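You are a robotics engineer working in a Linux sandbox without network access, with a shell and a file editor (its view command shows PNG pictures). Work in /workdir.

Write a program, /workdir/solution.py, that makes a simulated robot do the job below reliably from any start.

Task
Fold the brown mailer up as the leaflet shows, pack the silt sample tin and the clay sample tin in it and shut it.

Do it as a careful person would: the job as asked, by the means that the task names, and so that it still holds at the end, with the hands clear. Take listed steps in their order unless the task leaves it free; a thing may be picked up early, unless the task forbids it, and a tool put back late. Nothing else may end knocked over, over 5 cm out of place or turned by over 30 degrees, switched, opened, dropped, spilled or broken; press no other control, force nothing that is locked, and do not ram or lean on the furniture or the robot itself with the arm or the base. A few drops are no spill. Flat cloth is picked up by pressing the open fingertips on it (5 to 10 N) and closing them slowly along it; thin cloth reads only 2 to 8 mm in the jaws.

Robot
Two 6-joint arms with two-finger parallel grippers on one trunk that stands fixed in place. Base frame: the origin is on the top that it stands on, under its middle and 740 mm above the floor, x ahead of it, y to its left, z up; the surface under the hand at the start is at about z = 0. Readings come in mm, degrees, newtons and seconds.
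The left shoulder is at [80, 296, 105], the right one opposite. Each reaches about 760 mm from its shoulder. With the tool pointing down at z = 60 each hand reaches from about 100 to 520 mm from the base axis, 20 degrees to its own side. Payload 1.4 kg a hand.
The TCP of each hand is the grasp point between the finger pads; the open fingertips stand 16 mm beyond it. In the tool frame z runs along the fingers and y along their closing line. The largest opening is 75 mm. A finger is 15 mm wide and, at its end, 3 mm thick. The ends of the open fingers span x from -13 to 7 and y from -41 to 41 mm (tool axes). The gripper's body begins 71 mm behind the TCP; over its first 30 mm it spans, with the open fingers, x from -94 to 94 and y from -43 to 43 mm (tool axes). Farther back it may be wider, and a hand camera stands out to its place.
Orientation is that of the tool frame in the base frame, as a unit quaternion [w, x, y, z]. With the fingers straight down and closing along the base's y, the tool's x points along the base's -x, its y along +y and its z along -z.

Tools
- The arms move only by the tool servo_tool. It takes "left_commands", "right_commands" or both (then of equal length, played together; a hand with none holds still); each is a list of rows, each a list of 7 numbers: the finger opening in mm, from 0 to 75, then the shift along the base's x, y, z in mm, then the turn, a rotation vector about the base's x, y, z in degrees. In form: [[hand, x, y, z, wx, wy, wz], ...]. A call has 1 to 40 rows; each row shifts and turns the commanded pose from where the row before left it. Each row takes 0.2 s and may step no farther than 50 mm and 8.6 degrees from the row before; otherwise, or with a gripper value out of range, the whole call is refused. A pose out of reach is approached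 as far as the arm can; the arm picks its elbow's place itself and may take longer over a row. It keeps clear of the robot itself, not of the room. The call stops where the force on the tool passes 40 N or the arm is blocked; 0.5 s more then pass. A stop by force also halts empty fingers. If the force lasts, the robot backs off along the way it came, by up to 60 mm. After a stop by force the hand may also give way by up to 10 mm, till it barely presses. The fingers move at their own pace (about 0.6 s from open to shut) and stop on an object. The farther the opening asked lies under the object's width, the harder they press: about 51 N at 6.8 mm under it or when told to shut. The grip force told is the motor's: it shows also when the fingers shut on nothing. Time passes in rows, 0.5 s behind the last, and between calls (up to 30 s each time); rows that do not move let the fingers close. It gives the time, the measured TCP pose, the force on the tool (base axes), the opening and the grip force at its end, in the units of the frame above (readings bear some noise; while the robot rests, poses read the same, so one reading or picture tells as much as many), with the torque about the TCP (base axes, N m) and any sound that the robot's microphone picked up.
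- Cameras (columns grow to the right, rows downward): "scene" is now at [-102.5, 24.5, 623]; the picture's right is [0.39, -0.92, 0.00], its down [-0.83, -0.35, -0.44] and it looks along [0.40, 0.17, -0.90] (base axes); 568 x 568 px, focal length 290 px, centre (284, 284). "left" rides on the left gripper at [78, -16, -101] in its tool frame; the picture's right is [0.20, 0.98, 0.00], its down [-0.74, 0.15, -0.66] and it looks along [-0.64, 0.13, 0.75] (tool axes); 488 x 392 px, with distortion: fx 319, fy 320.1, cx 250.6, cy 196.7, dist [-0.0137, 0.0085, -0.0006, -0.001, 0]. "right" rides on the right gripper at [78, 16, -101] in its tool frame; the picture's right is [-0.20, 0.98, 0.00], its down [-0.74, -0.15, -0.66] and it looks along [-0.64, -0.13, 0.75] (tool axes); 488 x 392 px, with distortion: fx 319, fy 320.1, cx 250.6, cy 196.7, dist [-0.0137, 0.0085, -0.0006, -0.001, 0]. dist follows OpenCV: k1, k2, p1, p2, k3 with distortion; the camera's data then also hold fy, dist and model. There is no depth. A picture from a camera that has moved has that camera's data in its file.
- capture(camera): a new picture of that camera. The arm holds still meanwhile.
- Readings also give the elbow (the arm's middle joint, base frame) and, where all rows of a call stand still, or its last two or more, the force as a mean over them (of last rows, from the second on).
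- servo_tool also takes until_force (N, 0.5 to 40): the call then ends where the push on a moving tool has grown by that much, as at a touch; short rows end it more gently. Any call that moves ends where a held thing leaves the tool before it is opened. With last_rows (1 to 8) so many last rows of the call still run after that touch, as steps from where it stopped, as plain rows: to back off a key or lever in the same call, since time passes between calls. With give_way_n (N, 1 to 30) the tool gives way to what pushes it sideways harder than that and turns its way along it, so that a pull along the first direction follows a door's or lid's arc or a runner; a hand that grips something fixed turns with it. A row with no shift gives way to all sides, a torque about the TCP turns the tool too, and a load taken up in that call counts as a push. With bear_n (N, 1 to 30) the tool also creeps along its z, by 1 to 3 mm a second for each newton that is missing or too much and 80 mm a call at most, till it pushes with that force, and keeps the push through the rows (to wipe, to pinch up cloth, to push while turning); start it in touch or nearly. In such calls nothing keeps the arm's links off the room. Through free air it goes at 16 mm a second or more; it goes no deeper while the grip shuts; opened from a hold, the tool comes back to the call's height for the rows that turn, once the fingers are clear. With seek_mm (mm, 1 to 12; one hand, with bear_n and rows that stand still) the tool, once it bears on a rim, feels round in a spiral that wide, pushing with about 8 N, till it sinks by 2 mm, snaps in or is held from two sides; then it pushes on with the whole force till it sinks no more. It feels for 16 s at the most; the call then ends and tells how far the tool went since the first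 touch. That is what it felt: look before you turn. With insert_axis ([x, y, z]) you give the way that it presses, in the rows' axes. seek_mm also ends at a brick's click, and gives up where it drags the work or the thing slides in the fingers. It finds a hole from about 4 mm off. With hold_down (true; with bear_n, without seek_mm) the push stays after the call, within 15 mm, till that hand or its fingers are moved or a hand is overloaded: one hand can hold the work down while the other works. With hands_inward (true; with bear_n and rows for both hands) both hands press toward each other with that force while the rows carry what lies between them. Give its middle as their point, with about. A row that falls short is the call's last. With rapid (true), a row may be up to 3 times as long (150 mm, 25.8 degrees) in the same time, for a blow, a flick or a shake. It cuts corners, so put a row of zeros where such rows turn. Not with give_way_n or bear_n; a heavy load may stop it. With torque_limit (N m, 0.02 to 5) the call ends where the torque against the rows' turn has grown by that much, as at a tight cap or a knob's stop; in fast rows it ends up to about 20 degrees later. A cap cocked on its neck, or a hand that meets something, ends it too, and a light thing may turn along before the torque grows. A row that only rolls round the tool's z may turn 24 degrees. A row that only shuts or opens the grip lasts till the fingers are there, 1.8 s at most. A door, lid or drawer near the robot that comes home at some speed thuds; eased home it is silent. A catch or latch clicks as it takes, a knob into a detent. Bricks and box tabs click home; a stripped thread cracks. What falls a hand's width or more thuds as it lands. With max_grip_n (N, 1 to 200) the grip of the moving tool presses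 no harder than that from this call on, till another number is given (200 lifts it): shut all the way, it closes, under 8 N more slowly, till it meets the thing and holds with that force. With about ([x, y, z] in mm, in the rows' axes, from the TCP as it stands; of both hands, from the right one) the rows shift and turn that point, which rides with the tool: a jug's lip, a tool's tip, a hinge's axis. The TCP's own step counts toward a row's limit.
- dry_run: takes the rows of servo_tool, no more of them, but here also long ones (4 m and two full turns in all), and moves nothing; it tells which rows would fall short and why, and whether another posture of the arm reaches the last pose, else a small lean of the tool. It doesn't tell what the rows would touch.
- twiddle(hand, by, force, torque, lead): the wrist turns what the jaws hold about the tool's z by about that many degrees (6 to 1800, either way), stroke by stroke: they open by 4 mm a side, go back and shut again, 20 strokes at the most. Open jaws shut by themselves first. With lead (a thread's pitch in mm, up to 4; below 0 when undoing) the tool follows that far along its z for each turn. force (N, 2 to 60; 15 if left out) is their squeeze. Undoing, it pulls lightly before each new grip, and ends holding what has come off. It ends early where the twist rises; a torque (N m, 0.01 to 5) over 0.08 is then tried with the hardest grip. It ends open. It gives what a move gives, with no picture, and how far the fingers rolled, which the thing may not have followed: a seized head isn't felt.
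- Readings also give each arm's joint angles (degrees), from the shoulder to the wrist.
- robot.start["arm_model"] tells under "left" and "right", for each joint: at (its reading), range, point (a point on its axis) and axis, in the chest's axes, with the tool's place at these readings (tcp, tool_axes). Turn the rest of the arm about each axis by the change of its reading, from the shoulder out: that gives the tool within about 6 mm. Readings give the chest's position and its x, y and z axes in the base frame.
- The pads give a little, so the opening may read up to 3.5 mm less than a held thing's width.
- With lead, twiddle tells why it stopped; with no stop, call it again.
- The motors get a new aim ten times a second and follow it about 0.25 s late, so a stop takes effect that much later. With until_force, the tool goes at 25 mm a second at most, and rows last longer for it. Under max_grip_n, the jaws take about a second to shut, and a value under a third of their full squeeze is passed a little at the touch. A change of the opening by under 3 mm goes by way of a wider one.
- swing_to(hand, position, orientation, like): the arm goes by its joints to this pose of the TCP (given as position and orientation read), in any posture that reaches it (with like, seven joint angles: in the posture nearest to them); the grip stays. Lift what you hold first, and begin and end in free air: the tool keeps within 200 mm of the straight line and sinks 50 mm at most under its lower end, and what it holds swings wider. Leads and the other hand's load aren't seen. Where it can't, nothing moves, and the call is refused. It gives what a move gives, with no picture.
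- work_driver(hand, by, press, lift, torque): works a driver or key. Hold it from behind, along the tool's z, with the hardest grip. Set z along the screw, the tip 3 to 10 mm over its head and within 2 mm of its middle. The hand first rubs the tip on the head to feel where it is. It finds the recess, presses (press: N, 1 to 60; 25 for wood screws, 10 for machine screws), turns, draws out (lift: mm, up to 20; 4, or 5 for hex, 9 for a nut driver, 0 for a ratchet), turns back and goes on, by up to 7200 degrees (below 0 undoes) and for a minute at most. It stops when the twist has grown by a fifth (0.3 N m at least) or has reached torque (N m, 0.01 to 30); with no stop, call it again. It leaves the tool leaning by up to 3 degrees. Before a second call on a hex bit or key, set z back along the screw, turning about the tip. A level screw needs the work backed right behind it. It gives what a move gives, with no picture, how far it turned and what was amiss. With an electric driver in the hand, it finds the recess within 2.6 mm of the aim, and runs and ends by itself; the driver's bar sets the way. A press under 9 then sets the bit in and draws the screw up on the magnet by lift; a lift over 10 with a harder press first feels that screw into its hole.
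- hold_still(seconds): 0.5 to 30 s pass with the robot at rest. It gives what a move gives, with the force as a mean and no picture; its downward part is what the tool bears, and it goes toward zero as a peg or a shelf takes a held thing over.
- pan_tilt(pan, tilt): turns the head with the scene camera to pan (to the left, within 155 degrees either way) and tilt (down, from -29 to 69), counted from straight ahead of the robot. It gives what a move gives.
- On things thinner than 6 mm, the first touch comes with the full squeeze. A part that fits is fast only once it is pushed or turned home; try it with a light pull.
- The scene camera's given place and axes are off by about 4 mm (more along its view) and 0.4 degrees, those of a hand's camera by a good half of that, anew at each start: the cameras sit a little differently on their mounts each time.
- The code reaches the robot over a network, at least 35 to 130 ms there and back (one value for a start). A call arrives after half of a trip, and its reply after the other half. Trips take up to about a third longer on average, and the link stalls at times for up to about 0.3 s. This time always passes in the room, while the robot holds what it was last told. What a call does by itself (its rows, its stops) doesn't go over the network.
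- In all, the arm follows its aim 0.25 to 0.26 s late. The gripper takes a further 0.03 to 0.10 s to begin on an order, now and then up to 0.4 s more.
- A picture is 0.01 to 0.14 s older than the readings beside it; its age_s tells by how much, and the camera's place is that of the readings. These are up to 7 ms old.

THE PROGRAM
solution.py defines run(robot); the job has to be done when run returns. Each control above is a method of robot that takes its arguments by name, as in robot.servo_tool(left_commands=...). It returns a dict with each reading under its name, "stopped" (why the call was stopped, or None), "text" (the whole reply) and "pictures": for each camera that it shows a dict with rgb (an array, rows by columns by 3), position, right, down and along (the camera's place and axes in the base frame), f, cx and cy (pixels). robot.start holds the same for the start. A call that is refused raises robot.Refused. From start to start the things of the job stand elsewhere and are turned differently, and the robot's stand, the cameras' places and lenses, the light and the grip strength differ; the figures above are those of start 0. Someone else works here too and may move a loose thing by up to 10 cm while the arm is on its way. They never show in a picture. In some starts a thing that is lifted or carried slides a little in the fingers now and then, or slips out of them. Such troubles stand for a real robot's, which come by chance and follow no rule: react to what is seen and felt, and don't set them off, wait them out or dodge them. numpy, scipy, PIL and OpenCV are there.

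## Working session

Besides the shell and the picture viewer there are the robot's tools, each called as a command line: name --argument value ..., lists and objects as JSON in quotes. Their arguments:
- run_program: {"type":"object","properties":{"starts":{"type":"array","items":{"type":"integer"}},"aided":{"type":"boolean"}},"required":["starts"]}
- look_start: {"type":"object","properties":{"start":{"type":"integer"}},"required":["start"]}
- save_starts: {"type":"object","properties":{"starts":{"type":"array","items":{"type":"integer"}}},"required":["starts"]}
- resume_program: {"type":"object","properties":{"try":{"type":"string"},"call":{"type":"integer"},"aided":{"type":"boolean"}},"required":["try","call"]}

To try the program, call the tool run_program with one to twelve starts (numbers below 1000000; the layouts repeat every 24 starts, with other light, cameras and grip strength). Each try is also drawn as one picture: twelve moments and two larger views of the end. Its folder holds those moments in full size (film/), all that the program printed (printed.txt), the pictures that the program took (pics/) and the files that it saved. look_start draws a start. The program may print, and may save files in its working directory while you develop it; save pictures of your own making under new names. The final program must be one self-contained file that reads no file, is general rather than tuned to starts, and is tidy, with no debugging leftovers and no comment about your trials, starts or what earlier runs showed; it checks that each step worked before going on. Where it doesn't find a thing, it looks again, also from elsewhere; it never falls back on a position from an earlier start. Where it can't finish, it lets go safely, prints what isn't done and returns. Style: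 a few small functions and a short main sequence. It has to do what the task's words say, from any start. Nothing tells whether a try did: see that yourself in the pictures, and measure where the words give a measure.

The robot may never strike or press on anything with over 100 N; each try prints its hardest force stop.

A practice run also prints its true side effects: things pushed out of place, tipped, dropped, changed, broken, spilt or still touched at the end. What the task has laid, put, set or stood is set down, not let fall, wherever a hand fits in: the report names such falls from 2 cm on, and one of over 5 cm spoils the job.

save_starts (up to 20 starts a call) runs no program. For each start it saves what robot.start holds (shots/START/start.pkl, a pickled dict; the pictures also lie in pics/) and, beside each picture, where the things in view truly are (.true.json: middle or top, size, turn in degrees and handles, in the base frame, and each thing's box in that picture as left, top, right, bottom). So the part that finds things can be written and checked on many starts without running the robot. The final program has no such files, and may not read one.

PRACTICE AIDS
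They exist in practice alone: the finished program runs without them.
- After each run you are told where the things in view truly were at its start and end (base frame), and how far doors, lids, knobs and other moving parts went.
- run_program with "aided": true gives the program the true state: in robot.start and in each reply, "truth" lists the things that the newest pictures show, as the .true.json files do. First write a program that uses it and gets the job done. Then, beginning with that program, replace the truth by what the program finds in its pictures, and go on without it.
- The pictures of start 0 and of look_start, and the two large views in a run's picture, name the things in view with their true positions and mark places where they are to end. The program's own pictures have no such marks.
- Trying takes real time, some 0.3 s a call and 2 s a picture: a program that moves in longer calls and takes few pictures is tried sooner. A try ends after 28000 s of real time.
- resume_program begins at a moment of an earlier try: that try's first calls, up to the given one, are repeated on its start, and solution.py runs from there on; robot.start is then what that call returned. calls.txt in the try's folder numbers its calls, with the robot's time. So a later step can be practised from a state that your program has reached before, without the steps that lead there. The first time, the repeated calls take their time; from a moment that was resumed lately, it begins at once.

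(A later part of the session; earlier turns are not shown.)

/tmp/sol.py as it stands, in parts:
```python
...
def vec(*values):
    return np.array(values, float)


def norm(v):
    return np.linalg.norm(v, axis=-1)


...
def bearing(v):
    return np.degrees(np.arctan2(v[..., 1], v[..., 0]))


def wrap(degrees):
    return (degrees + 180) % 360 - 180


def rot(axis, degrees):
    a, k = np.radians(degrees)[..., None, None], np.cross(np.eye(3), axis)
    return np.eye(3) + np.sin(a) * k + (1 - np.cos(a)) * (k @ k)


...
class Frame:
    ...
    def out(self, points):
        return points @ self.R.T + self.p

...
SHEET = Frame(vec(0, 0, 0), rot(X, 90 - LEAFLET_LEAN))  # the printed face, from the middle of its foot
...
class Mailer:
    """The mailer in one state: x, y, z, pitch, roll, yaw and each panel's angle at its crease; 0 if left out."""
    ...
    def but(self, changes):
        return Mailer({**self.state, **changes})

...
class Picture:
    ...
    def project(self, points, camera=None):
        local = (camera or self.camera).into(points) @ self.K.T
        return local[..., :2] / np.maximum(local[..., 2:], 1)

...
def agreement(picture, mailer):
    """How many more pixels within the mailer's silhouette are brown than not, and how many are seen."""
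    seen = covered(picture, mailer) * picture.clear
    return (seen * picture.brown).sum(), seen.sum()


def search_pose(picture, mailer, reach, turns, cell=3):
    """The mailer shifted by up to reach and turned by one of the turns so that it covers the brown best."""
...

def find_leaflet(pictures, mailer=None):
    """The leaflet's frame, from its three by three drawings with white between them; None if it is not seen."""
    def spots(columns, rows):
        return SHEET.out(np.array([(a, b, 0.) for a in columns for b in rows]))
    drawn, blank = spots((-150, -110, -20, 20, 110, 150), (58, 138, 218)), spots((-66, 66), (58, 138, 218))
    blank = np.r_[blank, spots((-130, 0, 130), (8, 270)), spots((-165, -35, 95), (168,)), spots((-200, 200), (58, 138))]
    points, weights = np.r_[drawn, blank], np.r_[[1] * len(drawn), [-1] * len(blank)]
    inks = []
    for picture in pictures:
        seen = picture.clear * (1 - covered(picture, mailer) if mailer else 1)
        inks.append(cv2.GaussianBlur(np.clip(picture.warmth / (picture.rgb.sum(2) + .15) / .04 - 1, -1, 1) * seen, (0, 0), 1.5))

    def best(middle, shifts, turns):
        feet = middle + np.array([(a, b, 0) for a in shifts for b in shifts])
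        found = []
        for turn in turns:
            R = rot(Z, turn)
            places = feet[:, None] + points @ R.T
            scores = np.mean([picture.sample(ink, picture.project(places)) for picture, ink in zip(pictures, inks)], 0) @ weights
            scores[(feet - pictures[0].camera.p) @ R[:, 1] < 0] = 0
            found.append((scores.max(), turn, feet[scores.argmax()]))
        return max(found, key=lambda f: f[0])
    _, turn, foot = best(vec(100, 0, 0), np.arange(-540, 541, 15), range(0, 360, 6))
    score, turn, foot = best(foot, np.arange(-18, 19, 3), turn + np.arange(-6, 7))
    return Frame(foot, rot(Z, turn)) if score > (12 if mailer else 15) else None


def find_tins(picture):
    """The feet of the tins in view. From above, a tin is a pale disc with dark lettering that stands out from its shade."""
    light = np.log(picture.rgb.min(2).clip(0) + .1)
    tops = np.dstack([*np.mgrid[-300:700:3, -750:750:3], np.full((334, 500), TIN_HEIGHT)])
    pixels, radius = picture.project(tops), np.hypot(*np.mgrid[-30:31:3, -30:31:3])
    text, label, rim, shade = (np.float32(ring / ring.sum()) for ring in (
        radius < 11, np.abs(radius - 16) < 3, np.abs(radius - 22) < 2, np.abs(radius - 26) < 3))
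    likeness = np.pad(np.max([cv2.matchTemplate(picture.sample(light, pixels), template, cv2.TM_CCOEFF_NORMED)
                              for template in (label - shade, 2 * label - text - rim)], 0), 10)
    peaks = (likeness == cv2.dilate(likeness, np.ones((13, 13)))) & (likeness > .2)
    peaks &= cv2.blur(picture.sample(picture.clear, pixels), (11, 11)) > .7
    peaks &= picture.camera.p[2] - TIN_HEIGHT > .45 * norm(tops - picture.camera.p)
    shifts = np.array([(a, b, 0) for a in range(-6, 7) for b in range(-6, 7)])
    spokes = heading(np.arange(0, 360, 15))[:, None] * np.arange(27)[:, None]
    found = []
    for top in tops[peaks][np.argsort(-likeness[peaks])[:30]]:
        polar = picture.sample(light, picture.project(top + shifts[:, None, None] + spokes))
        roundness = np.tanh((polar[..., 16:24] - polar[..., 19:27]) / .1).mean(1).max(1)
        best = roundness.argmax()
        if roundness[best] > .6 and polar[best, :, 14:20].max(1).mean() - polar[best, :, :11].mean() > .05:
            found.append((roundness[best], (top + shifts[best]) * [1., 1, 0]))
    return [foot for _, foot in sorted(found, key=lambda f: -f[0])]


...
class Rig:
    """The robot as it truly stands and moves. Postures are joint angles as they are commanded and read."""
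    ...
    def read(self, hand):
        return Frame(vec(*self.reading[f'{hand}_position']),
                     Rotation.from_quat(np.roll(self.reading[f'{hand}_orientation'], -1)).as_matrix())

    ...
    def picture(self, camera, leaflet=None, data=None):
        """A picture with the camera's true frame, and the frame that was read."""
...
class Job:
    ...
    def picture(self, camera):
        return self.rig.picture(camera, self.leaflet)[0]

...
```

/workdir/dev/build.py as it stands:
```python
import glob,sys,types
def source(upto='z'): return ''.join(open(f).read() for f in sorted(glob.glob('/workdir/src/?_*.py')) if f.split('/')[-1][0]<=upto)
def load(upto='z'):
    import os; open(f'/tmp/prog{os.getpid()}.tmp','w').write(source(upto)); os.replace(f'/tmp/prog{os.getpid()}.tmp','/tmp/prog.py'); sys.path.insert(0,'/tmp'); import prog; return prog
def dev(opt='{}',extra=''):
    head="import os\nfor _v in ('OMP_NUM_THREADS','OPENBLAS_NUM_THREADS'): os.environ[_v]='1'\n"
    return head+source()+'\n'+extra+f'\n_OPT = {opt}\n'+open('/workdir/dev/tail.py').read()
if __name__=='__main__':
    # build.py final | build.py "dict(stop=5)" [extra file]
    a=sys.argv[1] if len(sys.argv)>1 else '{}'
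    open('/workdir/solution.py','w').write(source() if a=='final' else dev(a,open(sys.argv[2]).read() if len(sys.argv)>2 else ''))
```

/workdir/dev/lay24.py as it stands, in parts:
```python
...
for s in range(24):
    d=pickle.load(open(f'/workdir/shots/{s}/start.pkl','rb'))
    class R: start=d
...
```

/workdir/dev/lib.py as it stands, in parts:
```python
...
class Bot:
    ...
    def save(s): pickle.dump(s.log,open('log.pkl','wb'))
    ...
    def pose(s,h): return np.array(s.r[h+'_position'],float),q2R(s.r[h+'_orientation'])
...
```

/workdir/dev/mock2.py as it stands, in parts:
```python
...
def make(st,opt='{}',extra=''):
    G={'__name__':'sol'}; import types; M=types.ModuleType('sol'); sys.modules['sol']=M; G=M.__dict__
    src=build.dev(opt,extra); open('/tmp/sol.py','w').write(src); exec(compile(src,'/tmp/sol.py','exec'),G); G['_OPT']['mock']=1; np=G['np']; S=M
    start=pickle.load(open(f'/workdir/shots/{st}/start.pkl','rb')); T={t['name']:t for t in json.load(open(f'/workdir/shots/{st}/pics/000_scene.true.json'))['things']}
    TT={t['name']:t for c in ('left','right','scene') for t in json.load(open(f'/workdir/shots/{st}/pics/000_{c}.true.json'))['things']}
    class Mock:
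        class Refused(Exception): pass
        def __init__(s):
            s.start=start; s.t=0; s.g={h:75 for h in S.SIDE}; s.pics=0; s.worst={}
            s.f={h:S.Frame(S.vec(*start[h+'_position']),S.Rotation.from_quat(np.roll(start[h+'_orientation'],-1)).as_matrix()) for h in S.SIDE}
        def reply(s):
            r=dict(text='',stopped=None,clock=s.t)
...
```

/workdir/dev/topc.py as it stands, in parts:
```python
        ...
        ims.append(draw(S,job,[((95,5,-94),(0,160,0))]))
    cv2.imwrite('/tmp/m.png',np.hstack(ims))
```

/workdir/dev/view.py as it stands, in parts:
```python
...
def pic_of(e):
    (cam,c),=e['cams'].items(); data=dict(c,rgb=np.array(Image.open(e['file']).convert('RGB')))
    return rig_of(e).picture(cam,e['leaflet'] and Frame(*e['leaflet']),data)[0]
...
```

```bash
cd /workdir; ls shots | sort -n | tr '\n' ' '; ls shots/0 shots/0/pics; cat dev/st.py; cat dev/view.py | head -50; cat dev/tail.py; ls runs | tail -14; cat shots/0/pics/*scene*.true.json | head -c 1500
```

```text
0 1 2 3 4 5 6 7 8 9 10 11 12 13 14 15 16 17 18 19 20 21 22 23 shots/0:
pics
start.pkl

shots/0/pics:
000_left.json
000_left.png
000_left.true.json
000_right.json
000_right.png
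000_right.true.json
000_scene.json
000_scene.png
000_scene.true.json
import sys,pickle,types,os,glob; sys.path.insert(0,'/workdir/dev'); os.environ['OMP_NUM_THREADS']=os.environ['OPENBLAS_NUM_THREADS']='1'
import build, numpy as np
def module():
    M=types.ModuleType('sol'); sys.modules['sol']=M; src=build.dev('{}'); open('/tmp/sol.py','w').write(src); exec(compile(src,'/tmp/sol.py','exec'),M.__dict__); return M
S=module()
def job(run,k):
    d=pickle.load(open(glob.glob(f'/workdir/runs/{run}*/states.pkl')[0],'rb'))[k]; j=S._restore(None,d); S._D.job=j; return j
def log(run): return pickle.load(open(glob.glob(f'/workdir/runs/{run}*/log.pkl')[0],'rb'))
from off import *
from PIL import Image
import os
def load(run):
    d=glob.glob(f'/workdir/runs/{run}*')[0]; L=pickle.load(open(d+'/log.pkl','rb'))
    caps=[e for e in L if e['name']=='capture']; fs=[f for f in sorted(glob.glob(d+'/pics/*.png'),key=lambda f:int(os.path.basename(f).split('_')[0])) if '/000_' not in f]
    fs=fs[len(fs)-len(caps):] if len(fs)>=len(caps) else fs
    for e,f in zip(caps,fs): e['file']=f
    return {e['n']:e for e in L}
def rig_of(e):
    r=object.__new__(Rig); r.reading=e['state']; r.errors=e['errors']; r.sent={h:Frame(*f) for h,f in e['sent'].items()}; r.gap={h:r.opening(h) for h in SIDE}; return r
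def pic_of(e):
    (cam,c),=e['cams'].items(); data=dict(c,rgb=np.array(Image.open(e['file']).convert('RGB')))
    return rig_of(e).picture(cam,e['leaflet'] and Frame(*e['leaflet']),data)[0]
def job_of(e):
    j=object.__new__(Job); j.rig=rig_of(e); j.span=dict.fromkeys(SIDE,505); j.mailer=Mailer(e['mailer']); j.leaflet=e['leaflet'] and Frame(*e['leaflet']); j.tins=list(e['tins'].values() if isinstance(e['tins'],dict) else e['tins']); j.picture=lambda c:pic_of(e); j.random=np.random.default_rng(0); return j
def crop(im,pic,m,r=110):
    c=pic.project(m.frame.out(vec(0,30,40))).astype(int); c=np.clip(c,r,np.array(im.shape[1::-1])-r); return im[c[1]-r:c[1]+r,c[0]-r:c[0]+r]
if __name__=='__main__':
    L=load(sys.argv[1]); ims=[]; plain='-p' in sys.argv
    for n in [int(a) for a in sys.argv[2:] if a[0]!='-']:
        e=L[n]; pic=pic_of(e); m=Mailer((L.get(n+1) or e)['mailer'])
        im=np.array(Image.open(e['file']).convert('RGB')) if plain else draw(pic,match_edges(pic,m,2),m)
        ims.append(cv2.resize(crop(im,pic,m),None,fx=2,fy=2,interpolation=cv2.INTER_CUBIC) if 'scene' in e['cams'] else im)
    sheet(ims,min(3,len(ims)))


# ================================================================ development only
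import pickle as _pk, time as _time, traceback as _tb, os as _os, sys as _sys
np.set_printoptions(precision=1, suppress=True, linewidth=220)
_NAMES = {'front wall': 'front', 'back wall': 'back', 'lid': 'lid', 'tuck flap': 'flap'}
for _h in SIDE:
    _NAMES.update({f'{_h} front ear': f'{_h} front ear', f'{_h} back ear': f'{_h} back ear', f'{_h} lid wing': f'{_h} wing',
                   f'{_h} outer wall': f'{_h} wall', f'{_h} wall top': f'{_h} rim', f'{_h} inner wall': f'{_h} lining'})
_SHORT = {n: (n[0] + ''.join(w[:1] if i < len(n.split()) - 2 else w[:2] for i, w in enumerate(n.split()[1:])) if ' ' in n else n) for n in _NAMES.values()}


class _D:
    n = 0; log = []; truth = {}; job = None; lines = []; states = {}; pics = 0


def _say(*a):
    _D.lines.append(' '.join(str(x) for x in (_D.n, *a)))


def _angles():
    t = _D.truth
    o = [f"{_SHORT[v]}={t[k]['now']:.0f}" for k, v in _NAMES.items() if k in t and abs(t[k]['now']) > 1.5]
    m = t.get('brown mailer')
    return ' '.join(o) + (f" @{m['centre'][0]:.0f},{m['centre'][1]:.0f},{m['yaw']:.0f}" + (f" tilt{m['tilt']}" if m['tilt'] > 1 else '') if m else '')


def _where():
    return '<'.join(f.name for f in _tb.extract_stack()[::-1] if f.name[0] not in '_<' and f.name not in ('call', 'play', 'follow', 'run'))[:70]


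def _note(name, r):
    t = r.get('truth', [])
    for x in t.get('things', []) if isinstance(t, dict) else t:
        _D.truth[x['name'].replace('brown mailer ', '')] = x
    j = _D.job
    _D.log.append(dict(n=_D.n, name=name, where=_where(), known=dict(_D.truth), stopped=r.get('stopped'),
                       cams={c: {a: b for a, b in p.items() if a != 'rgb'} for c, p in r.get('pictures', {}).items()},
                       state={k: v for k, v in j.rig.reading.items() if k[:4] in ('left', 'righ', 'cloc')},
                       sent={h: (f.p, f.R) for h, f in j.rig.sent.items()}, errors=dict(j.rig.errors),
                       mailer=j.mailer and dict(j.mailer.state), leaflet=j.leaflet and (j.leaflet.p, j.leaflet.R), tins=list(j.tins)))
    odd = [l[:170] for l in r.get('text', '').split('\n') if l and name in ('servo_tool', 'swing_to', 'hold_still') and not l.startswith(('left_', 'right_', 'clock', 'chest', 'head', 'left joints allow', 'right joints allow', 'stops so far'))]
    if odd: _say('   !', _where(), odd)


_call = Rig.call
def _dcall(self, name, **kw):
    r = _call(self, name, **kw); _D.n += 1; _note(name, r); return r
Rig.call = _dcall


def _wrap(owner, name, after):
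    f = getattr(owner, name) if isinstance(owner, type) else owner[name]
    def _g(*a, **k):
        r = f(*a, **k); after(r, *a, **k); return r
    setattr(owner, name, _g) if isinstance(owner, type) else owner.__setitem__(name, _g)


def _loc(h):
    j = _D.job; f = j.mailer.frame
    return f"{h[0]} {f.into(j.rig.here(h).tip)} F{j.rig.force(h) @ f.R} g{j.rig.opening(h)}"


def _looked(share, job, **k):
    m, t = job.mailer, _D.truth.get('brown mailer')
    e = f"err {vec(m['x'] - t['centre'][0], m['y'] - t['centre'][1], wrap(m['yaw'] - t['yaw']))}" if t else f"{vec(m['x'], m['y'], m['yaw'])}"
    _say('  look', f'{share:.2f}', e, f"back {m['back']:.0f}" if m['back'] else '', {n: m[n] for n in k if n != 'back'} or '', _where()[:40])
_wrap(Job, 'look', _looked)
_wrap(Job, 'stroke', lambda r, job, h, *a, **k: _say(' stroke', _where()[:30], _loc(h), _angles()))
_wrap(Rig, 'land', lambda r, rig, h, w: _say('  land', h[0], r))
_wrap(Rig, 'first_blocked', lambda r, rig, h, rows: r is None or _say('  blocked', h, r, 'goal', posture(h, rows[-1][0].p, rows[-1][0].R), _where()[:50]))
_wrap(Job, 'route', lambda r, job, h, goal, *a: r is not None or _say('  no route', h, job.rig.q(h), 'goal', goal, _where()[:50]))
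_wrap(globals(), 'push_ear', lambda r, job, h, a, b: _say(' ear', _angles()))
_wrap(globals(), 'read_lid', lambda r, job: _say(' read_lid', vec(*r), _angles()))
_wrap(Rig, 'pin', lambda r, rig, h, w: _say('  pin', _loc(h)))
_wrap(globals(), 'push_blank', lambda r, job, p: _say(' push', r, p, PUSH_PATH[p, 0, :2], f'len {norm(PUSH_PATH[p, -1] - PUSH_PATH[p, 1]):.0f} turn {PUSH_TURN[p, -1]:.0f}', _angles()))
_wrap(globals(), 'find_tins', lambda r, pic: _say('  tins', *r, 'true', [_D.truth.get(c + ' sample tin', {}).get('centre') for c in ('silt', 'clay')], _where()[:30]))
_wrap(globals(), 'find_leaflet', lambda r, *a: _say('  leaflet', r and (r.out(vec(0, 96, 0)), round(bearing(r.R[:, 0]))), 'true', [_D.truth.get('mailer leaflet', {}).get(k) for k in ('centre', 'yaw', 'tilt')]))
_wrap(globals(), 'pick_up', lambda r, job, h, w: _say(' pick_up', h, w[-1].tip, r, job.rig.opening(h)))
_wrap(globals(), 'calibrate', lambda r, s, l, t: _say(' calibrate', len(s), 'touch', [(h[0], round(true_tool(h, f, r[0][h]).out(TIP)[2] - z)) for h, f, z in t], *[(h, r[0][h]) for h in r[0]]))
if _OPT.get('trace'):
    _follow = Rig.follow
    def _dfollow(self, hand, ways, **k):
        if len(ways) < 4 or k or not _OPT['trace'](_D.job, _where()): return _follow(self, hand, ways, **k)
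        for w in ways:
            _follow(self, hand, [w]); _OPT.get('snap') and self.call('capture', camera=_OPT['snap']); _say('    way', _D.job.mailer.frame.into(w.tip), _loc(hand), _angles())
        return True
    Rig.follow = _dfollow


def _dump(job):
    r = job.rig
    return dict(n=_D.n, truth=dict(_D.truth), errors=r.errors, sent={h: (f.p, f.R) for h, f in r.sent.items()}, gap=dict(r.gap), astray=set(r.astray),
                lenses={h: (p.K, p.clear.shape) for h, p in r.lenses.items()}, mounts={h: (f.p, f.R) for h, f in r.mounts.items()},
                mailer=job.mailer and dict(job.mailer.state), leaflet=job.leaflet and (job.leaflet.p, job.leaflet.R), table=None if job.table is None else job.table.astype(np.int16),
                tins=list(job.tins), span=dict(job.span), home=job.leaflet_home and (job.leaflet_home.p, job.leaflet_home.R), reading={k: v for k, v in r.reading.items() if k[:4] in ('left', 'righ', 'cloc')},
                sightings=[(s.camera, s.picture.K, (s.camera_read.p, s.camera_read.R), s.tool_read and (s.tool_read.p, s.tool_read.R), vars(s.edges), s.lie) for s in job.sightings],
                lies=[dict(m.state) for m in job.lies], touches=[(h, f.p, f.R, z) for h, f, z in r.touches], more={k: v for k, v in vars(job).items() if isinstance(v, (int, float, tuple))})


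def _lens(K, shape=(392, 488)):
    p = object.__new__(Picture); p.K = K; p.clear = np.ones(shape, np.float32); return p


def _restore(robot, d):
    job = object.__new__(Job); r = job.rig = object.__new__(Rig)
    r.robot, r.reading, r.errors, r.gap, r.astray, r.clicks = robot, d['reading'], d['errors'], d['gap'], d['astray'], 0
    r.sent = {h: Frame(*f) for h, f in d['sent'].items()}; r.mounts = {h: Frame(*f) for h, f in d['mounts'].items()}
    r.lenses = {h: _lens(*v) for h, v in d['lenses'].items()}
    job.mailer = d['mailer'] and Mailer(d['mailer']); job.leaflet = d['leaflet'] and Frame(*d['leaflet']); job.table, job.tins = d['table'], list(d['tins'].values() if isinstance(d['tins'], dict) else d['tins'])
    job.sightings = [Sighting(c, _lens(K), Frame(*a), b and Frame(*b), Edges(**e), l) for c, K, a, b, e, l in d['sightings']]
    r.touches = [(h, Frame(p, R), z) for h, p, R, z in d.get('touches', [])]; job.barred = []; job.trail = dict.fromkeys(SIDE, PARK[None]); job.clicks_before = {}; job.span = d['span']; job.leaflet_home = d.get('home') and Frame(*d['home'])
    job.lies = [Mailer(m) for m in d['lies']]; job.random = np.random.default_rng(1); vars(job).update(d['more'])
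    _D.n, _D.truth = d['n'], d['truth']
    return job


def run(robot):
    first = 0
    if _OPT.get('resume'):
        import glob as _glob
        found = [(abs(d['reading']['clock'] - robot.start['clock']) / 100 + sum(norm(np.subtract(d['reading'][h + '_position'], robot.start[h + '_position'])) for h in SIDE), k, f, d)
                 for name in _OPT['resume'].split() for f in _glob.glob(f'/workdir/runs/{name}*/states.pkl') for k, d in _pk.load(open(f, 'rb')).items()]
        off, first, f, d = min(found, key=lambda f: f[0]); print('resumed', f.split('/')[-2], first, round(off, 2)); job = _restore(robot, d)
    else:
        job = Job(robot)
    _D.job = job; _note('start', robot.start); steps = _OPT.get('steps', lambda s: s)(list(STEPS))
    try:
        for number, (name, step, *arguments) in list(enumerate(steps))[first:_OPT.get('stop')]:
            _D.states[number] = _dump(job); t0 = _time.process_time()
            _say(f'== {number} {name}')
            def _logged(*a):
                try: step(*a)
                except Exception as e:
                    where = [f'{f.name}:{f.lineno}' for f in _tb.extract_tb(e.__traceback__)][1:]
                    _say('TROUBLE', repr(e), where, _angles()); print('trouble', number, _D.n, repr(e)[:120], [w for w in where if w[0] != '_'][:3], _angles()); raise
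            persist(job, _logged, *arguments, **({'tries': _OPT['tries']} if 'tries' in _OPT else {}))
            _say(f"== done {number} clock {job.rig.reading['clock']:.0f} cpu {_time.process_time() - t0:.0f}", _angles())
        _D.states[number + 1] = _dump(job); print('ALL OK', job.rig.reading['clock'], _angles())
    except Exception as e:
        where = [f'{f.name}:{f.lineno}' for f in _tb.extract_tb(e.__traceback__)][1:]
        _say('FAILED', repr(e), where); print('FAILED', number, repr(e)[:200], where, _angles())
        if not _OPT.get('mock'): job.rig.call('capture', camera='scene')
    finally:
        open('trace.txt', 'w').write('\n'.join(_D.lines) + '\n'); _pk.dump(_D.log, open('log.pkl', 'wb')); _pk.dump(_D.states, open('states.pkl', 'wb'))
093_start100
094_start100
095_start120
095_start123
095_start125
095_start126
095_start128
095_start129
095_start131
095_start133
095_start136
095_start139
095_start141
095_start142
{"time_s": 0.0, "things": [{"name": "brown mailer", "centre": [136.0, 154.0, 2.0], "size": [176.0, 108.0, 3.0], "yaw": -89.0, "tilt": 0, "foot_top_z": [0.0, 3.0], "box": [227, 267, 315, 333]}, {"name": "silt sample tin", "centre": [117.0, 486.0, 12.0], "size": [47.0, 47.0, 23.0], "yaw": 150.0, "tilt": 0, "foot_top_z": [0.0, 23.0], "box": [133, 244, 156, 265]}, {"name": "brown mailer inside", "top": [140.0, 154.0, 3.0], "size": [132.0, 81.0], "yaw": -89.0}, {"name": "clay sample tin", "centre": [338.0, -176.0, 12.0], "size": [47.0, 47.0, 23.0], "yaw": 123.0, "tilt": 0, "foot_top_z": [0.0, 23.0], "box": [420, 264, 444, 285]}, {"name": "brown mailer tuck flap", "centre": [374.0, 158.0, 2.0], "handles": [[390.0, 158.0, 2.0]], "moves": "turns", "axis": [0.02, -1.0, 0.0], "pivot": [350.0, 157.0, 2.0], "now": -0.0, "shut_open": [90.0, 0.0], "box":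 [278, 209, 333, 237]}, {"name": "brown mailer left lid wing", "centre": [297.0, 253.0, 2.0], "handles": [[308.0, 271.0, 2.0]], "moves": "turns", "axis": [1.0, 0.02, 0.0], "pivot": [295.0, 233.0, 2.0], "now": 0.0, "shut_open": [90.0, 0.0], "box": [252, 221, 275, 250]}, {"name": "brown mailer lid", "centre": [298.0, 156.0, 2.0], "moves": "turns", "axis": [0.02, -1.0, 0.0], "pivot": [245.0, 155.0, 2.0], "now": -0.0, "shut_open": [90.0, 0.0], "box": [260, 220, 332, 271]}, {"name": "mailer leaflet", "centre": [517.0, 105.0, 133.0], "size": [420.0, 193.0, 265.0], "yaw": -80.0, "tilt": 0, "foot_top_z": [0.0, 265.0], "box": [262, 76, 472, 232]}, {
```

save_starts --starts '[960,961,962,963,964,965,966,967,968,969,970,971,972,973,974,975,976,977,978,979]'

```text
shots/960: start.pkl, pics/000_scene.true.json, pics/000_right.true.json, pics/000_left.true.json
shots/961: start.pkl, pics/000_scene.true.json, pics/000_right.true.json, pics/000_left.true.json
shots/962: start.pkl, pics/000_scene.true.json, pics/000_right.true.json, pics/000_left.true.json
shots/963: start.pkl, pics/000_scene.true.json, pics/000_right.true.json, pics/000_left.true.json
shots/964: start.pkl, pics/000_scene.true.json, pics/000_right.true.json, pics/000_left.true.json
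shots/965: start.pkl, pics/000_scene.true.json, pics/000_right.true.json, pics/000_left.true.json
shots/966: start.pkl, pics/000_scene.true.json, pics/000_right.true.json, pics/000_left.true.json
shots/967: start.pkl, pics/000_scene.true.json, pics/000_right.true.json, pics/000_left.true.json
shots/968: start.pkl, pics/000_scene.true.json, pics/000_right.true.json, pics/000_left.true.json
shots/969: start.pkl, pics/000_scene.true.json, pics/000_right.true.json, pics/000_left.true.json
shots/970: start.pkl, pics/000_scene.true.json, pics/000_right.true.json, pics/000_left.true.json
shots/971: start.pkl, pics/000_scene.true.json, pics/000_right.true.json, pics/000_left.true.json
shots/972: start.pkl, pics/000_scene.true.json, pics/000_right.true.json, pics/000_left.true.json
shots/973: start.pkl, pics/000_scene.true.json, pics/000_right.true.json, pics/000_left.true.json
shots/974: start.pkl, pics/000_scene.true.json, pics/000_right.true.json, pics/000_left.true.json
shots/975: start.pkl, pics/000_scene.true.json, pics/000_right.true.json, pics/000_left.true.json
shots/976: start.pkl, pics/000_scene.true.json, pics/000_right.true.json, pics/000_left.true.json
shots/977: start.pkl, pics/000_scene.true.json, pics/000_right.true.json, pics/000_left.true.json
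shots/978: start.pkl, pics/000_scene.true.json, pics/000_right.true.json, pics/000_left.true.json
shots/979: start.pkl, pics/000_scene.true.json, pics/000_right.true.json, pics/000_left.true.json
```

save_starts --starts '[980,981,982,983,139,985,987,988,992,993,997,1003,1005,1006,989,1027,1051,1075]'

```text
shots/980: start.pkl, pics/000_scene.true.json, pics/000_right.true.json, pics/000_left.true.json
shots/981: start.pkl, pics/000_scene.true.json, pics/000_right.true.json, pics/000_left.true.json
shots/982: start.pkl, pics/000_scene.true.json, pics/000_right.true.json, pics/000_left.true.json
shots/983: start.pkl, pics/000_scene.true.json, pics/000_right.true.json, pics/000_left.true.json
shots/139: start.pkl, pics/000_scene.true.json, pics/000_right.true.json, pics/000_left.true.json
shots/985: start.pkl, pics/000_scene.true.json, pics/000_right.true.json, pics/000_left.true.json
shots/987: start.pkl, pics/000_scene.true.json, pics/000_right.true.json, pics/000_left.true.json
shots/988: start.pkl, pics/000_scene.true.json, pics/000_right.true.json, pics/000_left.true.json
shots/992: start.pkl, pics/000_scene.true.json, pics/000_right.true.json, pics/000_left.true.json
shots/993: start.pkl, pics/000_scene.true.json, pics/000_right.true.json, pics/000_left.true.json
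shots/997: start.pkl, pics/000_scene.true.json, pics/000_right.true.json, pics/000_left.true.json
shots/1003: start.pkl, pics/000_scene.true.json, pics/000_right.true.json, pics/000_left.true.json
shots/1005: start.pkl, pics/000_scene.true.json, pics/000_right.true.json, pics/000_left.true.json
shots/1006: start.pkl, pics/000_scene.true.json, pics/000_right.true.json, pics/000_left.true.json
shots/989: start.pkl, pics/000_scene.true.json, pics/000_right.true.json, pics/000_left.true.json
shots/1027: start.pkl, pics/000_scene.true.json, pics/000_right.true.json, pics/000_left.true.json
shots/1051: start.pkl, pics/000_scene.true.json, pics/000_right.true.json, pics/000_left.true.json
shots/1075: start.pkl, pics/000_scene.true.json, pics/000_right.true.json, pics/000_left.true.json
```

```bash
cd /workdir/dev; cat > lf1.py <<'E'
import st; S=st.S
from sol import *
import pickle,json,glob,os,types,sys
src=open('/tmp/sol.py').read()
i=src.index('def find_leaflet'); j=src.index('def find_tins')
exec(src[i:j].replace('find_leaflet','fl').replace('return Frame(foot, rot(Z, turn)) if score > (12 if mailer else 15) else None','return score, Frame(foot, rot(Z, turn))'))
ss=sorted(int(s) for s in os.listdir('/workdir/shots'))
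ss=sorted(ss,key=lambda s:s%24)[int(sys.argv[1])::2]
for s in ss:
    d=pickle.load(open(f'/workdir/shots/{s}/start.pkl','rb'))
    rig=Rig(types.SimpleNamespace(start=d))
    pic=rig.picture('scene',None,d['pictures']['scene'])[0]
    T={t['name']:t for f in glob.glob(f'/workdir/shots/{s}/pics/*.true.json') for t in json.load(open(f))['things']}
    m=search_pose(pic,Mailer({'x':150}),450,range(0,360,6))
    a,b=agreement(pic,m)
    o=[]
    for mm in (None,m):
        sc,f=fl([pic],mm); c=f.out(vec(0,96,0)); t=T.get('mailer leaflet')
        o.append(f"{sc:5.1f} err {norm(c[:2]-t['centre'][:2]) if t else -1:4.0f}")
    tm=T.get('brown mailer')
    print(s%24,s,'|',*o,'| mailer err',tm and round(norm(m.pose[:2]-tm['centre'][:2])),tm and round(wrap(m['yaw']-tm['yaw'])),f'agree {a/b:.2f} {b:.0f}','leaflet',T.get('mailer leaflet',{}).get('centre'),flush=True)
E
(python3 lf1.py 0 > /tmp/a0.txt &  sleep 1; python3 lf1.py 1 > /tmp/a1.txt; wait); sort -n /tmp/a0.txt /tmp/a1.txt
```

```text
0 0 |  20.6 err    4  20.6 err    4 | mailer err 6 -1 agree 0.93 14580 leaflet [517.0, 105.0, 133.0]
0 960 |  18.6 err   12  18.6 err   12 | mailer err 14 -1 agree 0.93 9485 leaflet [517.0, 105.0, 133.0]
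1 1 |  24.0 err   -1  24.0 err   -1 | mailer err 4 3 agree 0.87 10933 leaflet None
1 961 |  25.3 err   -1  25.3 err   -1 | mailer err 4 3 agree 0.90 9603 leaflet None
1 985 |  24.5 err   -1  24.5 err   -1 | mailer err 3 3 agree 0.90 11882 leaflet None
2 2 |  23.2 err    5  23.2 err    5 | mailer err 4 0 agree 0.92 11309 leaflet [522.0, -202.0, 133.0]
2 962 |  20.0 err    1  20.0 err    1 | mailer err 4 0 agree 0.95 11216 leaflet [522.0, -202.0, 133.0]
3 3 |  23.7 err   -1  23.7 err   -1 | mailer err 11 3 agree 0.89 10952 leaflet None
3 963 |  25.5 err   -1  25.5 err   -1 | mailer err 4 3 agree 0.88 10150 leaflet None
3 987 |  24.3 err   -1  24.3 err   -1 | mailer err 6 -3 agree 0.87 13746 leaflet None
4 4 |  17.8 err   -1  17.8 err   -1 | mailer err 6 -1 agree 0.91 10496 leaflet None
4 964 |  24.2 err   -1  24.2 err   -1 | mailer err 5 -1 agree 0.89 14489 leaflet None
4 988 |  20.8 err   -1  20.8 err   -1 | mailer err 13 -1 agree 0.88 10001 leaflet None
5 5 |  25.9 err    3  25.9 err    3 | mailer err 7 3 agree 0.91 9175 leaflet [543.0, -94.0, 133.0]
5 965 |  24.9 err    9  24.9 err    9 | mailer err 13 3 agree 0.91 10141 leaflet [543.0, -94.0, 133.0]
5 989 |  24.6 err    4  24.6 err    4 | mailer err 12 3 agree 0.90 9154 leaflet [543.0, -94.0, 133.0]
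6 6 |  26.0 err   -1  26.0 err   -1 | mailer err 8 2 agree 0.88 14795 leaflet None
6 966 |  25.1 err   -1  25.1 err   -1 | mailer err 7 2 agree 0.89 11888 leaflet None
7 7 |  23.1 err   12  23.1 err   12 | mailer err 14 3 agree 0.88 9868 leaflet [511.0, 92.0, 133.0]
7 967 |  27.2 err    9  27.1 err    9 | mailer err 6 3 agree 0.86 13931 leaflet [511.0, 92.0, 133.0]
8 8 |  27.1 err   -1  27.1 err   -1 | mailer err 1 0 agree 0.90 12703 leaflet None
8 968 |  25.1 err   -1  25.1 err   -1 | mailer err 9 0 agree 0.94 11336 leaflet None
8 992 |  25.8 err   -1  25.8 err   -1 | mailer err 7 0 agree 0.95 13317 leaflet None
9 9 |  24.0 err   -1  24.0 err   -1 | mailer err 4 -3 agree 0.88 11439 leaflet None
9 969 |  25.3 err   -1  25.3 err   -1 | mailer err 6 3 agree 0.81 9293 leaflet None
9 993 |  27.4 err   -1  27.4 err   -1 | mailer err 10 3 agree 0.86 10288 leaflet None
10 10 |  22.2 err    6  22.2 err    6 | mailer err 8 3 agree 0.89 10161 leaflet [516.0, -262.0, 133.0]
10 970 |  19.4 err    5  19.4 err    5 | mailer err 9 3 agree 0.86 10489 leaflet [516.0, -262.0, 133.0]
11 11 |  27.0 err    8  27.0 err    8 | mailer err 7 -3 agree 0.89 15687 leaflet [498.0, -23.0, 133.0]
11 971 |  27.7 err    4  27.7 err    4 | mailer err 9 -3 agree 0.87 15623 leaflet [498.0, -23.0, 133.0]
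12 12 |  23.5 err    5  23.5 err    5 | mailer err 6 3 agree 0.87 9373 leaflet [521.0, -55.0, 133.0]
12 972 |  26.5 err   17  26.5 err   17 | mailer err 16 -3 agree 0.91 14271 leaflet [521.0, -55.0, 133.0]
13 13 |  23.7 err   -1  23.7 err   -1 | mailer err 4 0 agree 0.91 9999 leaflet None
13 973 |  23.2 err   -1  23.2 err   -1 | mailer err 3 0 agree 0.93 11366 leaflet None
13 997 |  23.0 err   -1  23.0 err   -1 | mailer err 11 0 agree 0.92 11374 leaflet None
14 14 |  19.7 err    7  19.7 err    7 | mailer err 7 0 agree 0.92 12072 leaflet [521.0, 225.0, 133.0]
14 974 |  20.7 err    6  20.7 err    6 | mailer err 5 0 agree 0.93 13039 leaflet [521.0, 225.0, 133.0]
15 15 |  22.6 err   17  22.6 err   17 | mailer err 8 0 agree 0.90 10637 leaflet [508.0, -157.0, 133.0]
15 975 |  21.9 err    8  21.9 err    8 | mailer err 7 0 agree 0.90 9638 leaflet [508.0, -157.0, 133.0]
16 16 |  25.4 err    7  25.4 err    7 | mailer err 5 -1 agree 0.91 11843 leaflet [519.0, 67.0, 133.0]
16 976 |  27.6 err   13  27.6 err   13 | mailer err 14 -1 agree 0.90 12347 leaflet [519.0, 67.0, 133.0]
17 17 |  22.5 err    3  22.5 err    3 | mailer err 6 2 agree 0.89 8634 leaflet [495.0, -193.0, 133.0]
17 977 |  23.0 err    8  23.0 err    8 | mailer err 4 2 agree 0.78 12437 leaflet [495.0, -193.0, 133.0]
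18 18 |  24.8 err    7  24.8 err    7 | mailer err 7 1 agree 0.89 11247 leaflet [522.0, 22.0, 133.0]
18 978 |  24.6 err   11  24.6 err   11 | mailer err 7 1 agree 0.90 10157 leaflet [522.0, 22.0, 133.0]
19 1003 |  16.3 err   -1  16.3 err   -1 | mailer err 4 -1 agree 0.90 15398 leaflet None
19 1027 |  15.3 err   -1  14.7 err   -1 | mailer err 4 -1 agree 0.91 10859 leaflet None
19 1051 |  16.8 err   -1  16.8 err   -1 | mailer err 8 -1 agree 0.88 13391 leaflet None
19 1075 |  15.2 err   -1  13.7 err   -1 | mailer err 8 -1 agree 0.93 15497 leaflet None
19 139 |  15.7 err   -1  13.6 err   -1 | mailer err 7 -1 agree 0.92 8926 leaflet None
19 19 |  14.9 err   -1  15.2 err   -1 | mailer err 5 -1 agree 0.89 9256 leaflet None
19 979 |  16.5 err   -1  16.5 err   -1 | mailer err 2 -1 agree 0.85 14764 leaflet None
20 20 |  24.5 err    9  24.5 err    9 | mailer err 11 3 agree 0.91 16391 leaflet [514.0, 83.0, 133.0]
20 980 |  28.3 err   12  28.3 err   12 | mailer err 7 3 agree 0.88 13419 leaflet [514.0, 83.0, 133.0]
21 1005 |  25.2 err    7  25.2 err    7 | mailer err 2 1 agree 0.89 10240 leaflet [496.0, -51.0, 133.0]
21 21 |  24.7 err    5  24.7 err    5 | mailer err 4 1 agree 0.89 9348 leaflet [496.0, -51.0, 133.0]
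21 981 |  24.3 err    7  24.3 err    7 | mailer err 12 1 agree 0.94 10916 leaflet [496.0, -51.0, 133.0]
22 1006 |  23.0 err   15  23.0 err   15 | mailer err 14 -1 agree 0.92 5325 leaflet [487.0, -66.0, 133.0]
22 22 |  25.8 err    4  25.8 err    4 | mailer err 6 -1 agree 0.92 6646 leaflet [487.0, -66.0, 133.0]
22 982 |  24.5 err    5  24.5 err    5 | mailer err 6 -1 agree 0.92 6774 leaflet [487.0, -66.0, 133.0]
23 23 |  27.3 err    1  27.3 err    1 | mailer err 6 0 agree 0.86 10919 leaflet [517.0, 41.0, 133.0]
23 983 |  22.9 err   24  22.9 err   24 | mailer err 14 0 agree 0.93 9954 leaflet [517.0, 41.0, 133.0]
```

```bash
cd /workdir/dev; cat > lf2.py <<'E'
import st; S=st.S
from sol import *
import pickle,json,glob,os,types,sys
from PIL import Image
src=open('/tmp/sol.py').read()
i=src.index('def find_leaflet'); j=src.index('def find_tins')
exec(src[i:j].replace('find_leaflet','fl').replace('return Frame(foot, rot(Z, turn)) if score > (12 if mailer else 15) else None','return score, Frame(foot, rot(Z, turn))'))
ims=[]
for s in map(int,sys.argv[1:]):
    d=pickle.load(open(f'/workdir/shots/{s}/start.pkl','rb'))
    rig=Rig(types.SimpleNamespace(start=d))
    pic=rig.picture('scene',None,d['pictures']['scene'])[0]
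    m=search_pose(pic,Mailer({'x':150}),450,range(0,360,6))
    im=d['pictures']['scene']['rgb'].copy()
    for mm,col in ((None,(255,0,0)),(m,(0,255,0))):
        sc,f=fl([pic],mm); print(s,round(sc,1),f.p,bearing(f.R[:,0]))
        P=pic.project((f@SHEET).out(np.array([(-210,0,0),(210,0,0),(210,297,0),(-210,297,0.)])))
        cv2.polylines(im,[P.astype(np.int32)],True,col,1)
    ims.append(im)
Image.fromarray(np.vstack([np.hstack(ims[:3]),np.hstack(ims[3:])])).save('/tmp/m.png')
E
python3 lf2.py 139 19 1003 1075 1051 4; grep -h leaflet /workdir/runs/095_start139/trace.txt /workdir/runs/09[01]_start{91,115}/trace.txt 2>/dev/null | head
```

```text
139 15.7 [52. -9.  0.] -54.00000000000002
139 13.6 [-170.   60.    0.] 104.0
19 14.9 [ 43. -18.   0.] -53.00000000000002
19 15.2 [-140.   18.    0.] 96.00000000000001
1003 16.3 [-167.   57.    0.] 106.0
1003 16.3 [-167.   57.    0.] 106.0
1075 15.2 [40. -9.  0.] -54.00000000000002
1075 13.7 [-173.   48.    0.] 105.00000000000001
1051 16.8 [-161.   45.    0.] 106.0
1051 16.8 [-161.   45.    0.] 106.0
4 17.8 [-167.  144.    0.] 103.0
4 17.8 [-167.  144.    0.] 103.0
0   leaflet (array([129.7,  47.4,   0. ]), -54) true [None, None, None]
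3   leaflet (array([129.7,  47.4,   0. ]), -54) true [None, None, None]
3   leaflet (array([129.7,  47.4,   0. ]), -54) true [None, None, None]
3   leaflet (array([129.7,  47.4,   0. ]), -54) true [None, None, None]
3   leaflet (array([129.7,  47.4,   0. ]), -54) true [None, None, None]
0   leaflet None true [None, None, None]
12   leaflet (array([-262.3,   24.5,    0. ]), 106) true [None, None, None]
115 == 3 moving the leaflet aside
751 == 17 putting the leaflet back
```

View /tmp/m.png

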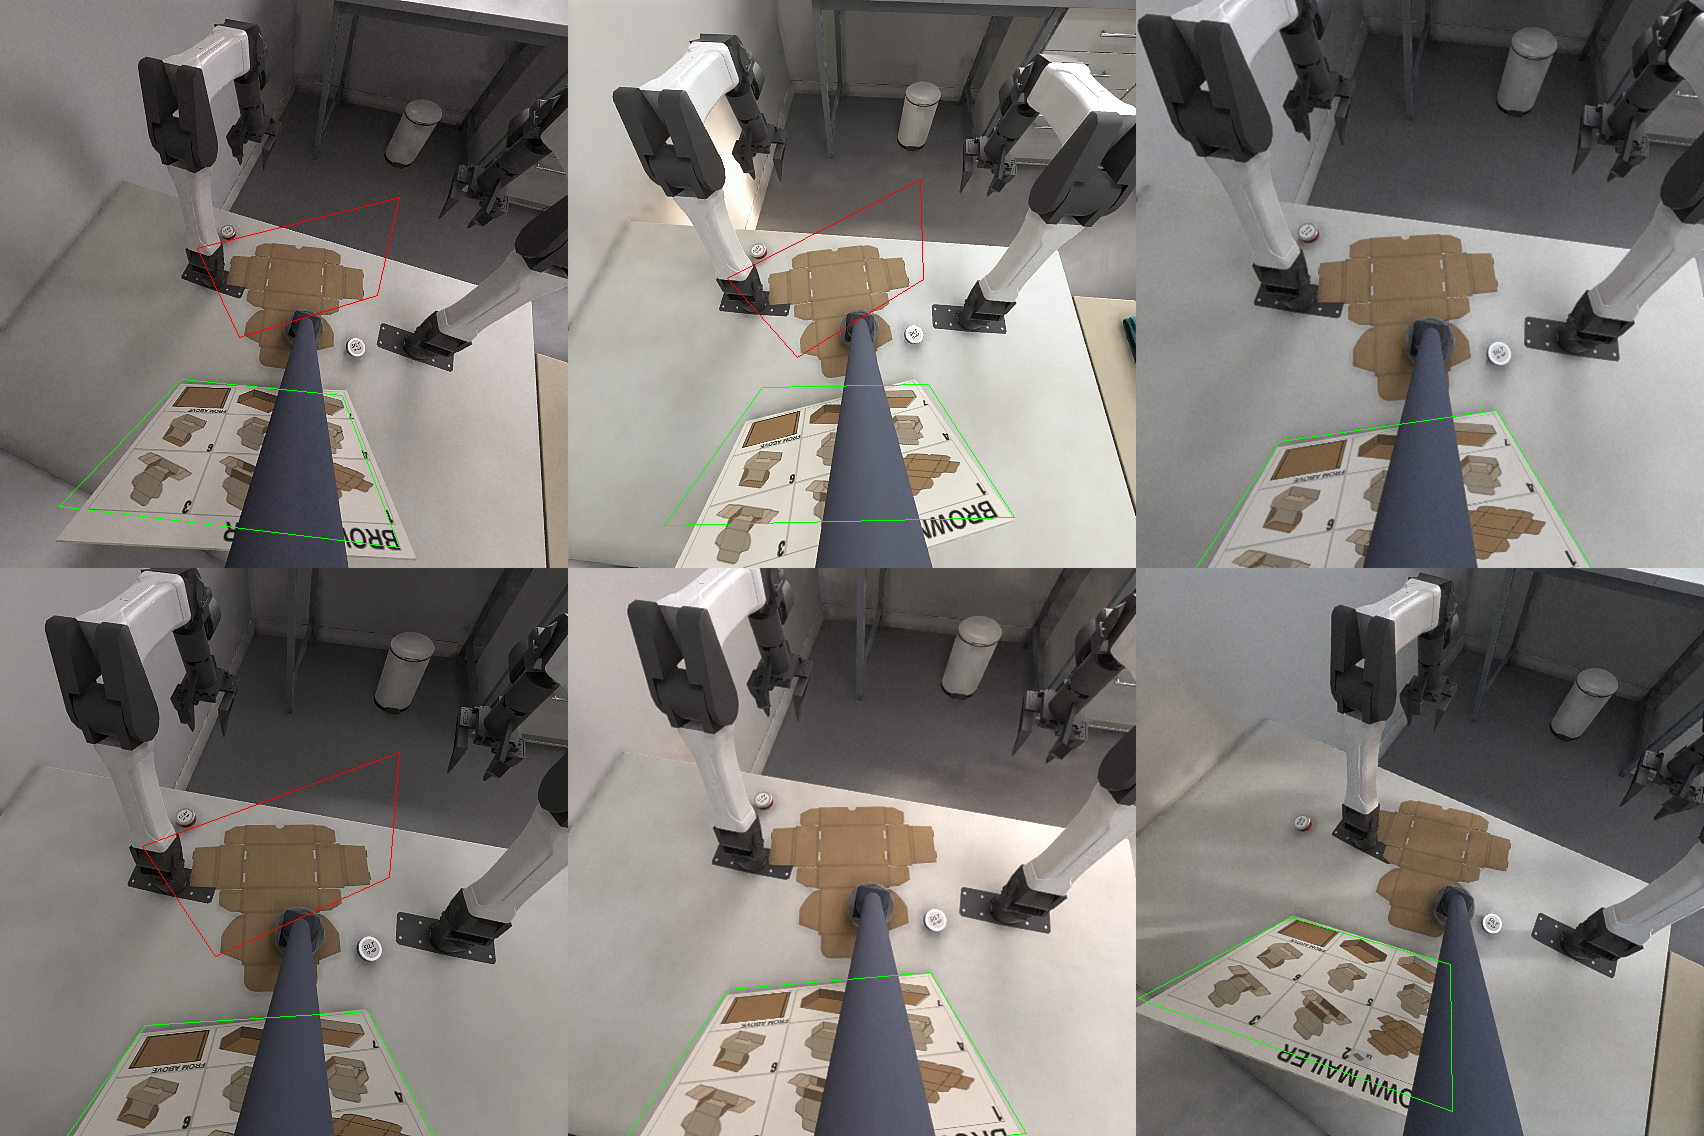

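```bash
cd /workdir/dev; cat > wg.py <<'E'
import sys; from view import *
for s in sys.argv[1:]:
    L=load(s)
    for n,e in L.items():
        if e['name']=='capture' and 'scene' in e['cams'] and 'check<fold_ears' in e['where'] and 'file' in e:
            m=Mailer((L.get(n+1) or e)['mailer']); T=e['known']
            if m['left back ear']>40: break
            pic=pic_of(e)
            sc=[agreement(pic,m.but({'right wing':a}))[0] for a in (-15,-3,10,22,35,50)]
            print(s,n,'wing',round(T['right lid wing']['now']),'back',round(T['back wall']['now']),round(m['back']),'lid',round(T['lid']['now']),np.round(np.array(sc)-sc[1]), m.pose); break
E
head -20 off.py; python3 wg.py $(ls ../runs | grep -E '^09[015]_' )
```

```text
import sys,pickle,json,time,glob; sys.path.insert(0,'/workdir/dev')
import build; P=build.load(); from prog import *
import cam as C, kin
np.set_printoptions(precision=1,suppress=True,linewidth=200)
def six(j): return np.delete(np.array(j,float),2)
def reading(st,h): return Frame(vec(*st[h+'_position']),kin.q2R(st[h+'_orientation']))
E0={'left':ARM_ERROR_MEAN*1.,'right':ARM_ERROR_MEAN*1.,'scene':np.zeros(6)}
def balls(r,errors=E0):
    B=[]
    for h in SIDE:
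        t=true_tool(h,reading(r,h),errors[h]); B.append(np.c_[ball_centres(h,posture(h,t.p,t.R)[0],r[h+'_finger_gap']),BALL_RADIUS*1.1+4])
    return np.r_[B[0],B[1],STAND]
def picture(e,errors=E0,leaf=None):
    pic=Picture(e['c']); n=pic.camera; t=reading(e['state'],e['cam']) if e['cam']!='scene' else None
    pic.camera=true_camera(e['cam'],n,t,errors); pic.hide(balls(e['state'],errors),leaf); return pic,n,t
def draw(pic,e=None,m=None):
    im=np.clip(pic.rgb*200,0,255).astype(np.uint8); im[pic.clear<.5]//=2
    if m:
        for s in m.solids(): cv2.polylines(im,[np.round(pic.project(s[1])*8).astype(np.int32)],True,(0,200,255),1,cv2.LINE_AA,3)
    if e:
090_start88 480 wing -5 back 87 90 lid -1 [  49.    0.  -55.  -81. -116. -143.] [223.5  35.6 -90.6]
091_start100 485 wing -4 back 84 85 lid 1 [   6.    0.  -52.  -99. -146. -189.] [225.5  36.2 -91. ]
091_start101 517 wing -6 back 89 94 lid 0 [  62.    0.  -60. -107. -135. -154.] [223.2  34.3 -91.9]
091_start103 447 wing -5 back 92 94 lid -1 [  41.    0.  -60. -106. -142. -164.] [220.4  36.9 -92.2]
091_start104 604 wing -6 back 86 93 lid 1 [  50.    0.  -46.  -81.  -95. -118.] [221.6  37.5 -91.4]
091_start115 545 wing -6 back 91 94 lid -1 [  63.    0.  -80. -151. -180. -224.] [225.   38.6 -91.4]
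091_start117 425 wing -6 back 91 94 lid -1 [  24.    0.  -41.  -81. -113. -138.] [225.2  33.9 -91.8]
091_start118 567 wing -6 back 90 94 lid 0 [  43.    0.  -47.  -77. -101. -115.] [225.8  36.4 -92.2]
091_start97 481 wing -10 back 85 86 lid 1 [  28.    0.  -42.  -72.  -98. -120.] [223.1  30.4 -92.5]
091_start98 386 wing -4 back 90 93 lid 0 [  44.    0.  -50.  -98. -129. -149.] [223.3  36.8 -91.5]
095_start120 404 wing 25 back 80 84 lid -6 [  -9.    0.  -42.  -85. -131. -182.] [219.8  41.9 -89. ]
095_start123 512 wing -4 back 91 94 lid -1 [  42.    0.  -76. -139. -176. -213.] [223.6  36.  -91.1]
095_start125 494 wing -4 back 88 92 lid 1 [  30.    0.  -47.  -78. -107. -124.] [221.5  34.8 -91.8]
095_start126 395 wing -5 back 91 94 lid 0 [  36.    0.  -54.  -93. -125. -142.] [222.4  37.8 -91.9]
095_start128 483 wing -6 back 91 94 lid -1 [  57.    0.  -66. -119. -153. -176.] [223.   36.4 -90.9]
095_start129 515 wing -5 back 90 91 lid 0 [  26.    0.  -58. -102. -137. -163.] [226.6  39.9 -90.6]
095_start131 395 wing -4 back 90 93 lid 0 [  55.    0.  -55.  -98. -116. -138.] [225.   35.6 -92.1]
095_start133 485 wing -7 back 90 94 lid 0 [  71.    0.  -70. -115. -146. -172.] [222.6  32.9 -92.1]
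095_start136 413 wing -7 back 88 92 lid 1 [  45.    0.  -53.  -99. -132. -155.] [220.4  35.6 -91.5]
095_start141 475 wing -6 back 92 94 lid -1 [  60.    0.  -81. -145. -192. -223.] [222.2  33.1 -92.3]
095_start142 471 wing -4 back 88 93 lid 1 [  58.    0.  -61. -118. -165. -195.] [224.   35.1 -91.3]
```

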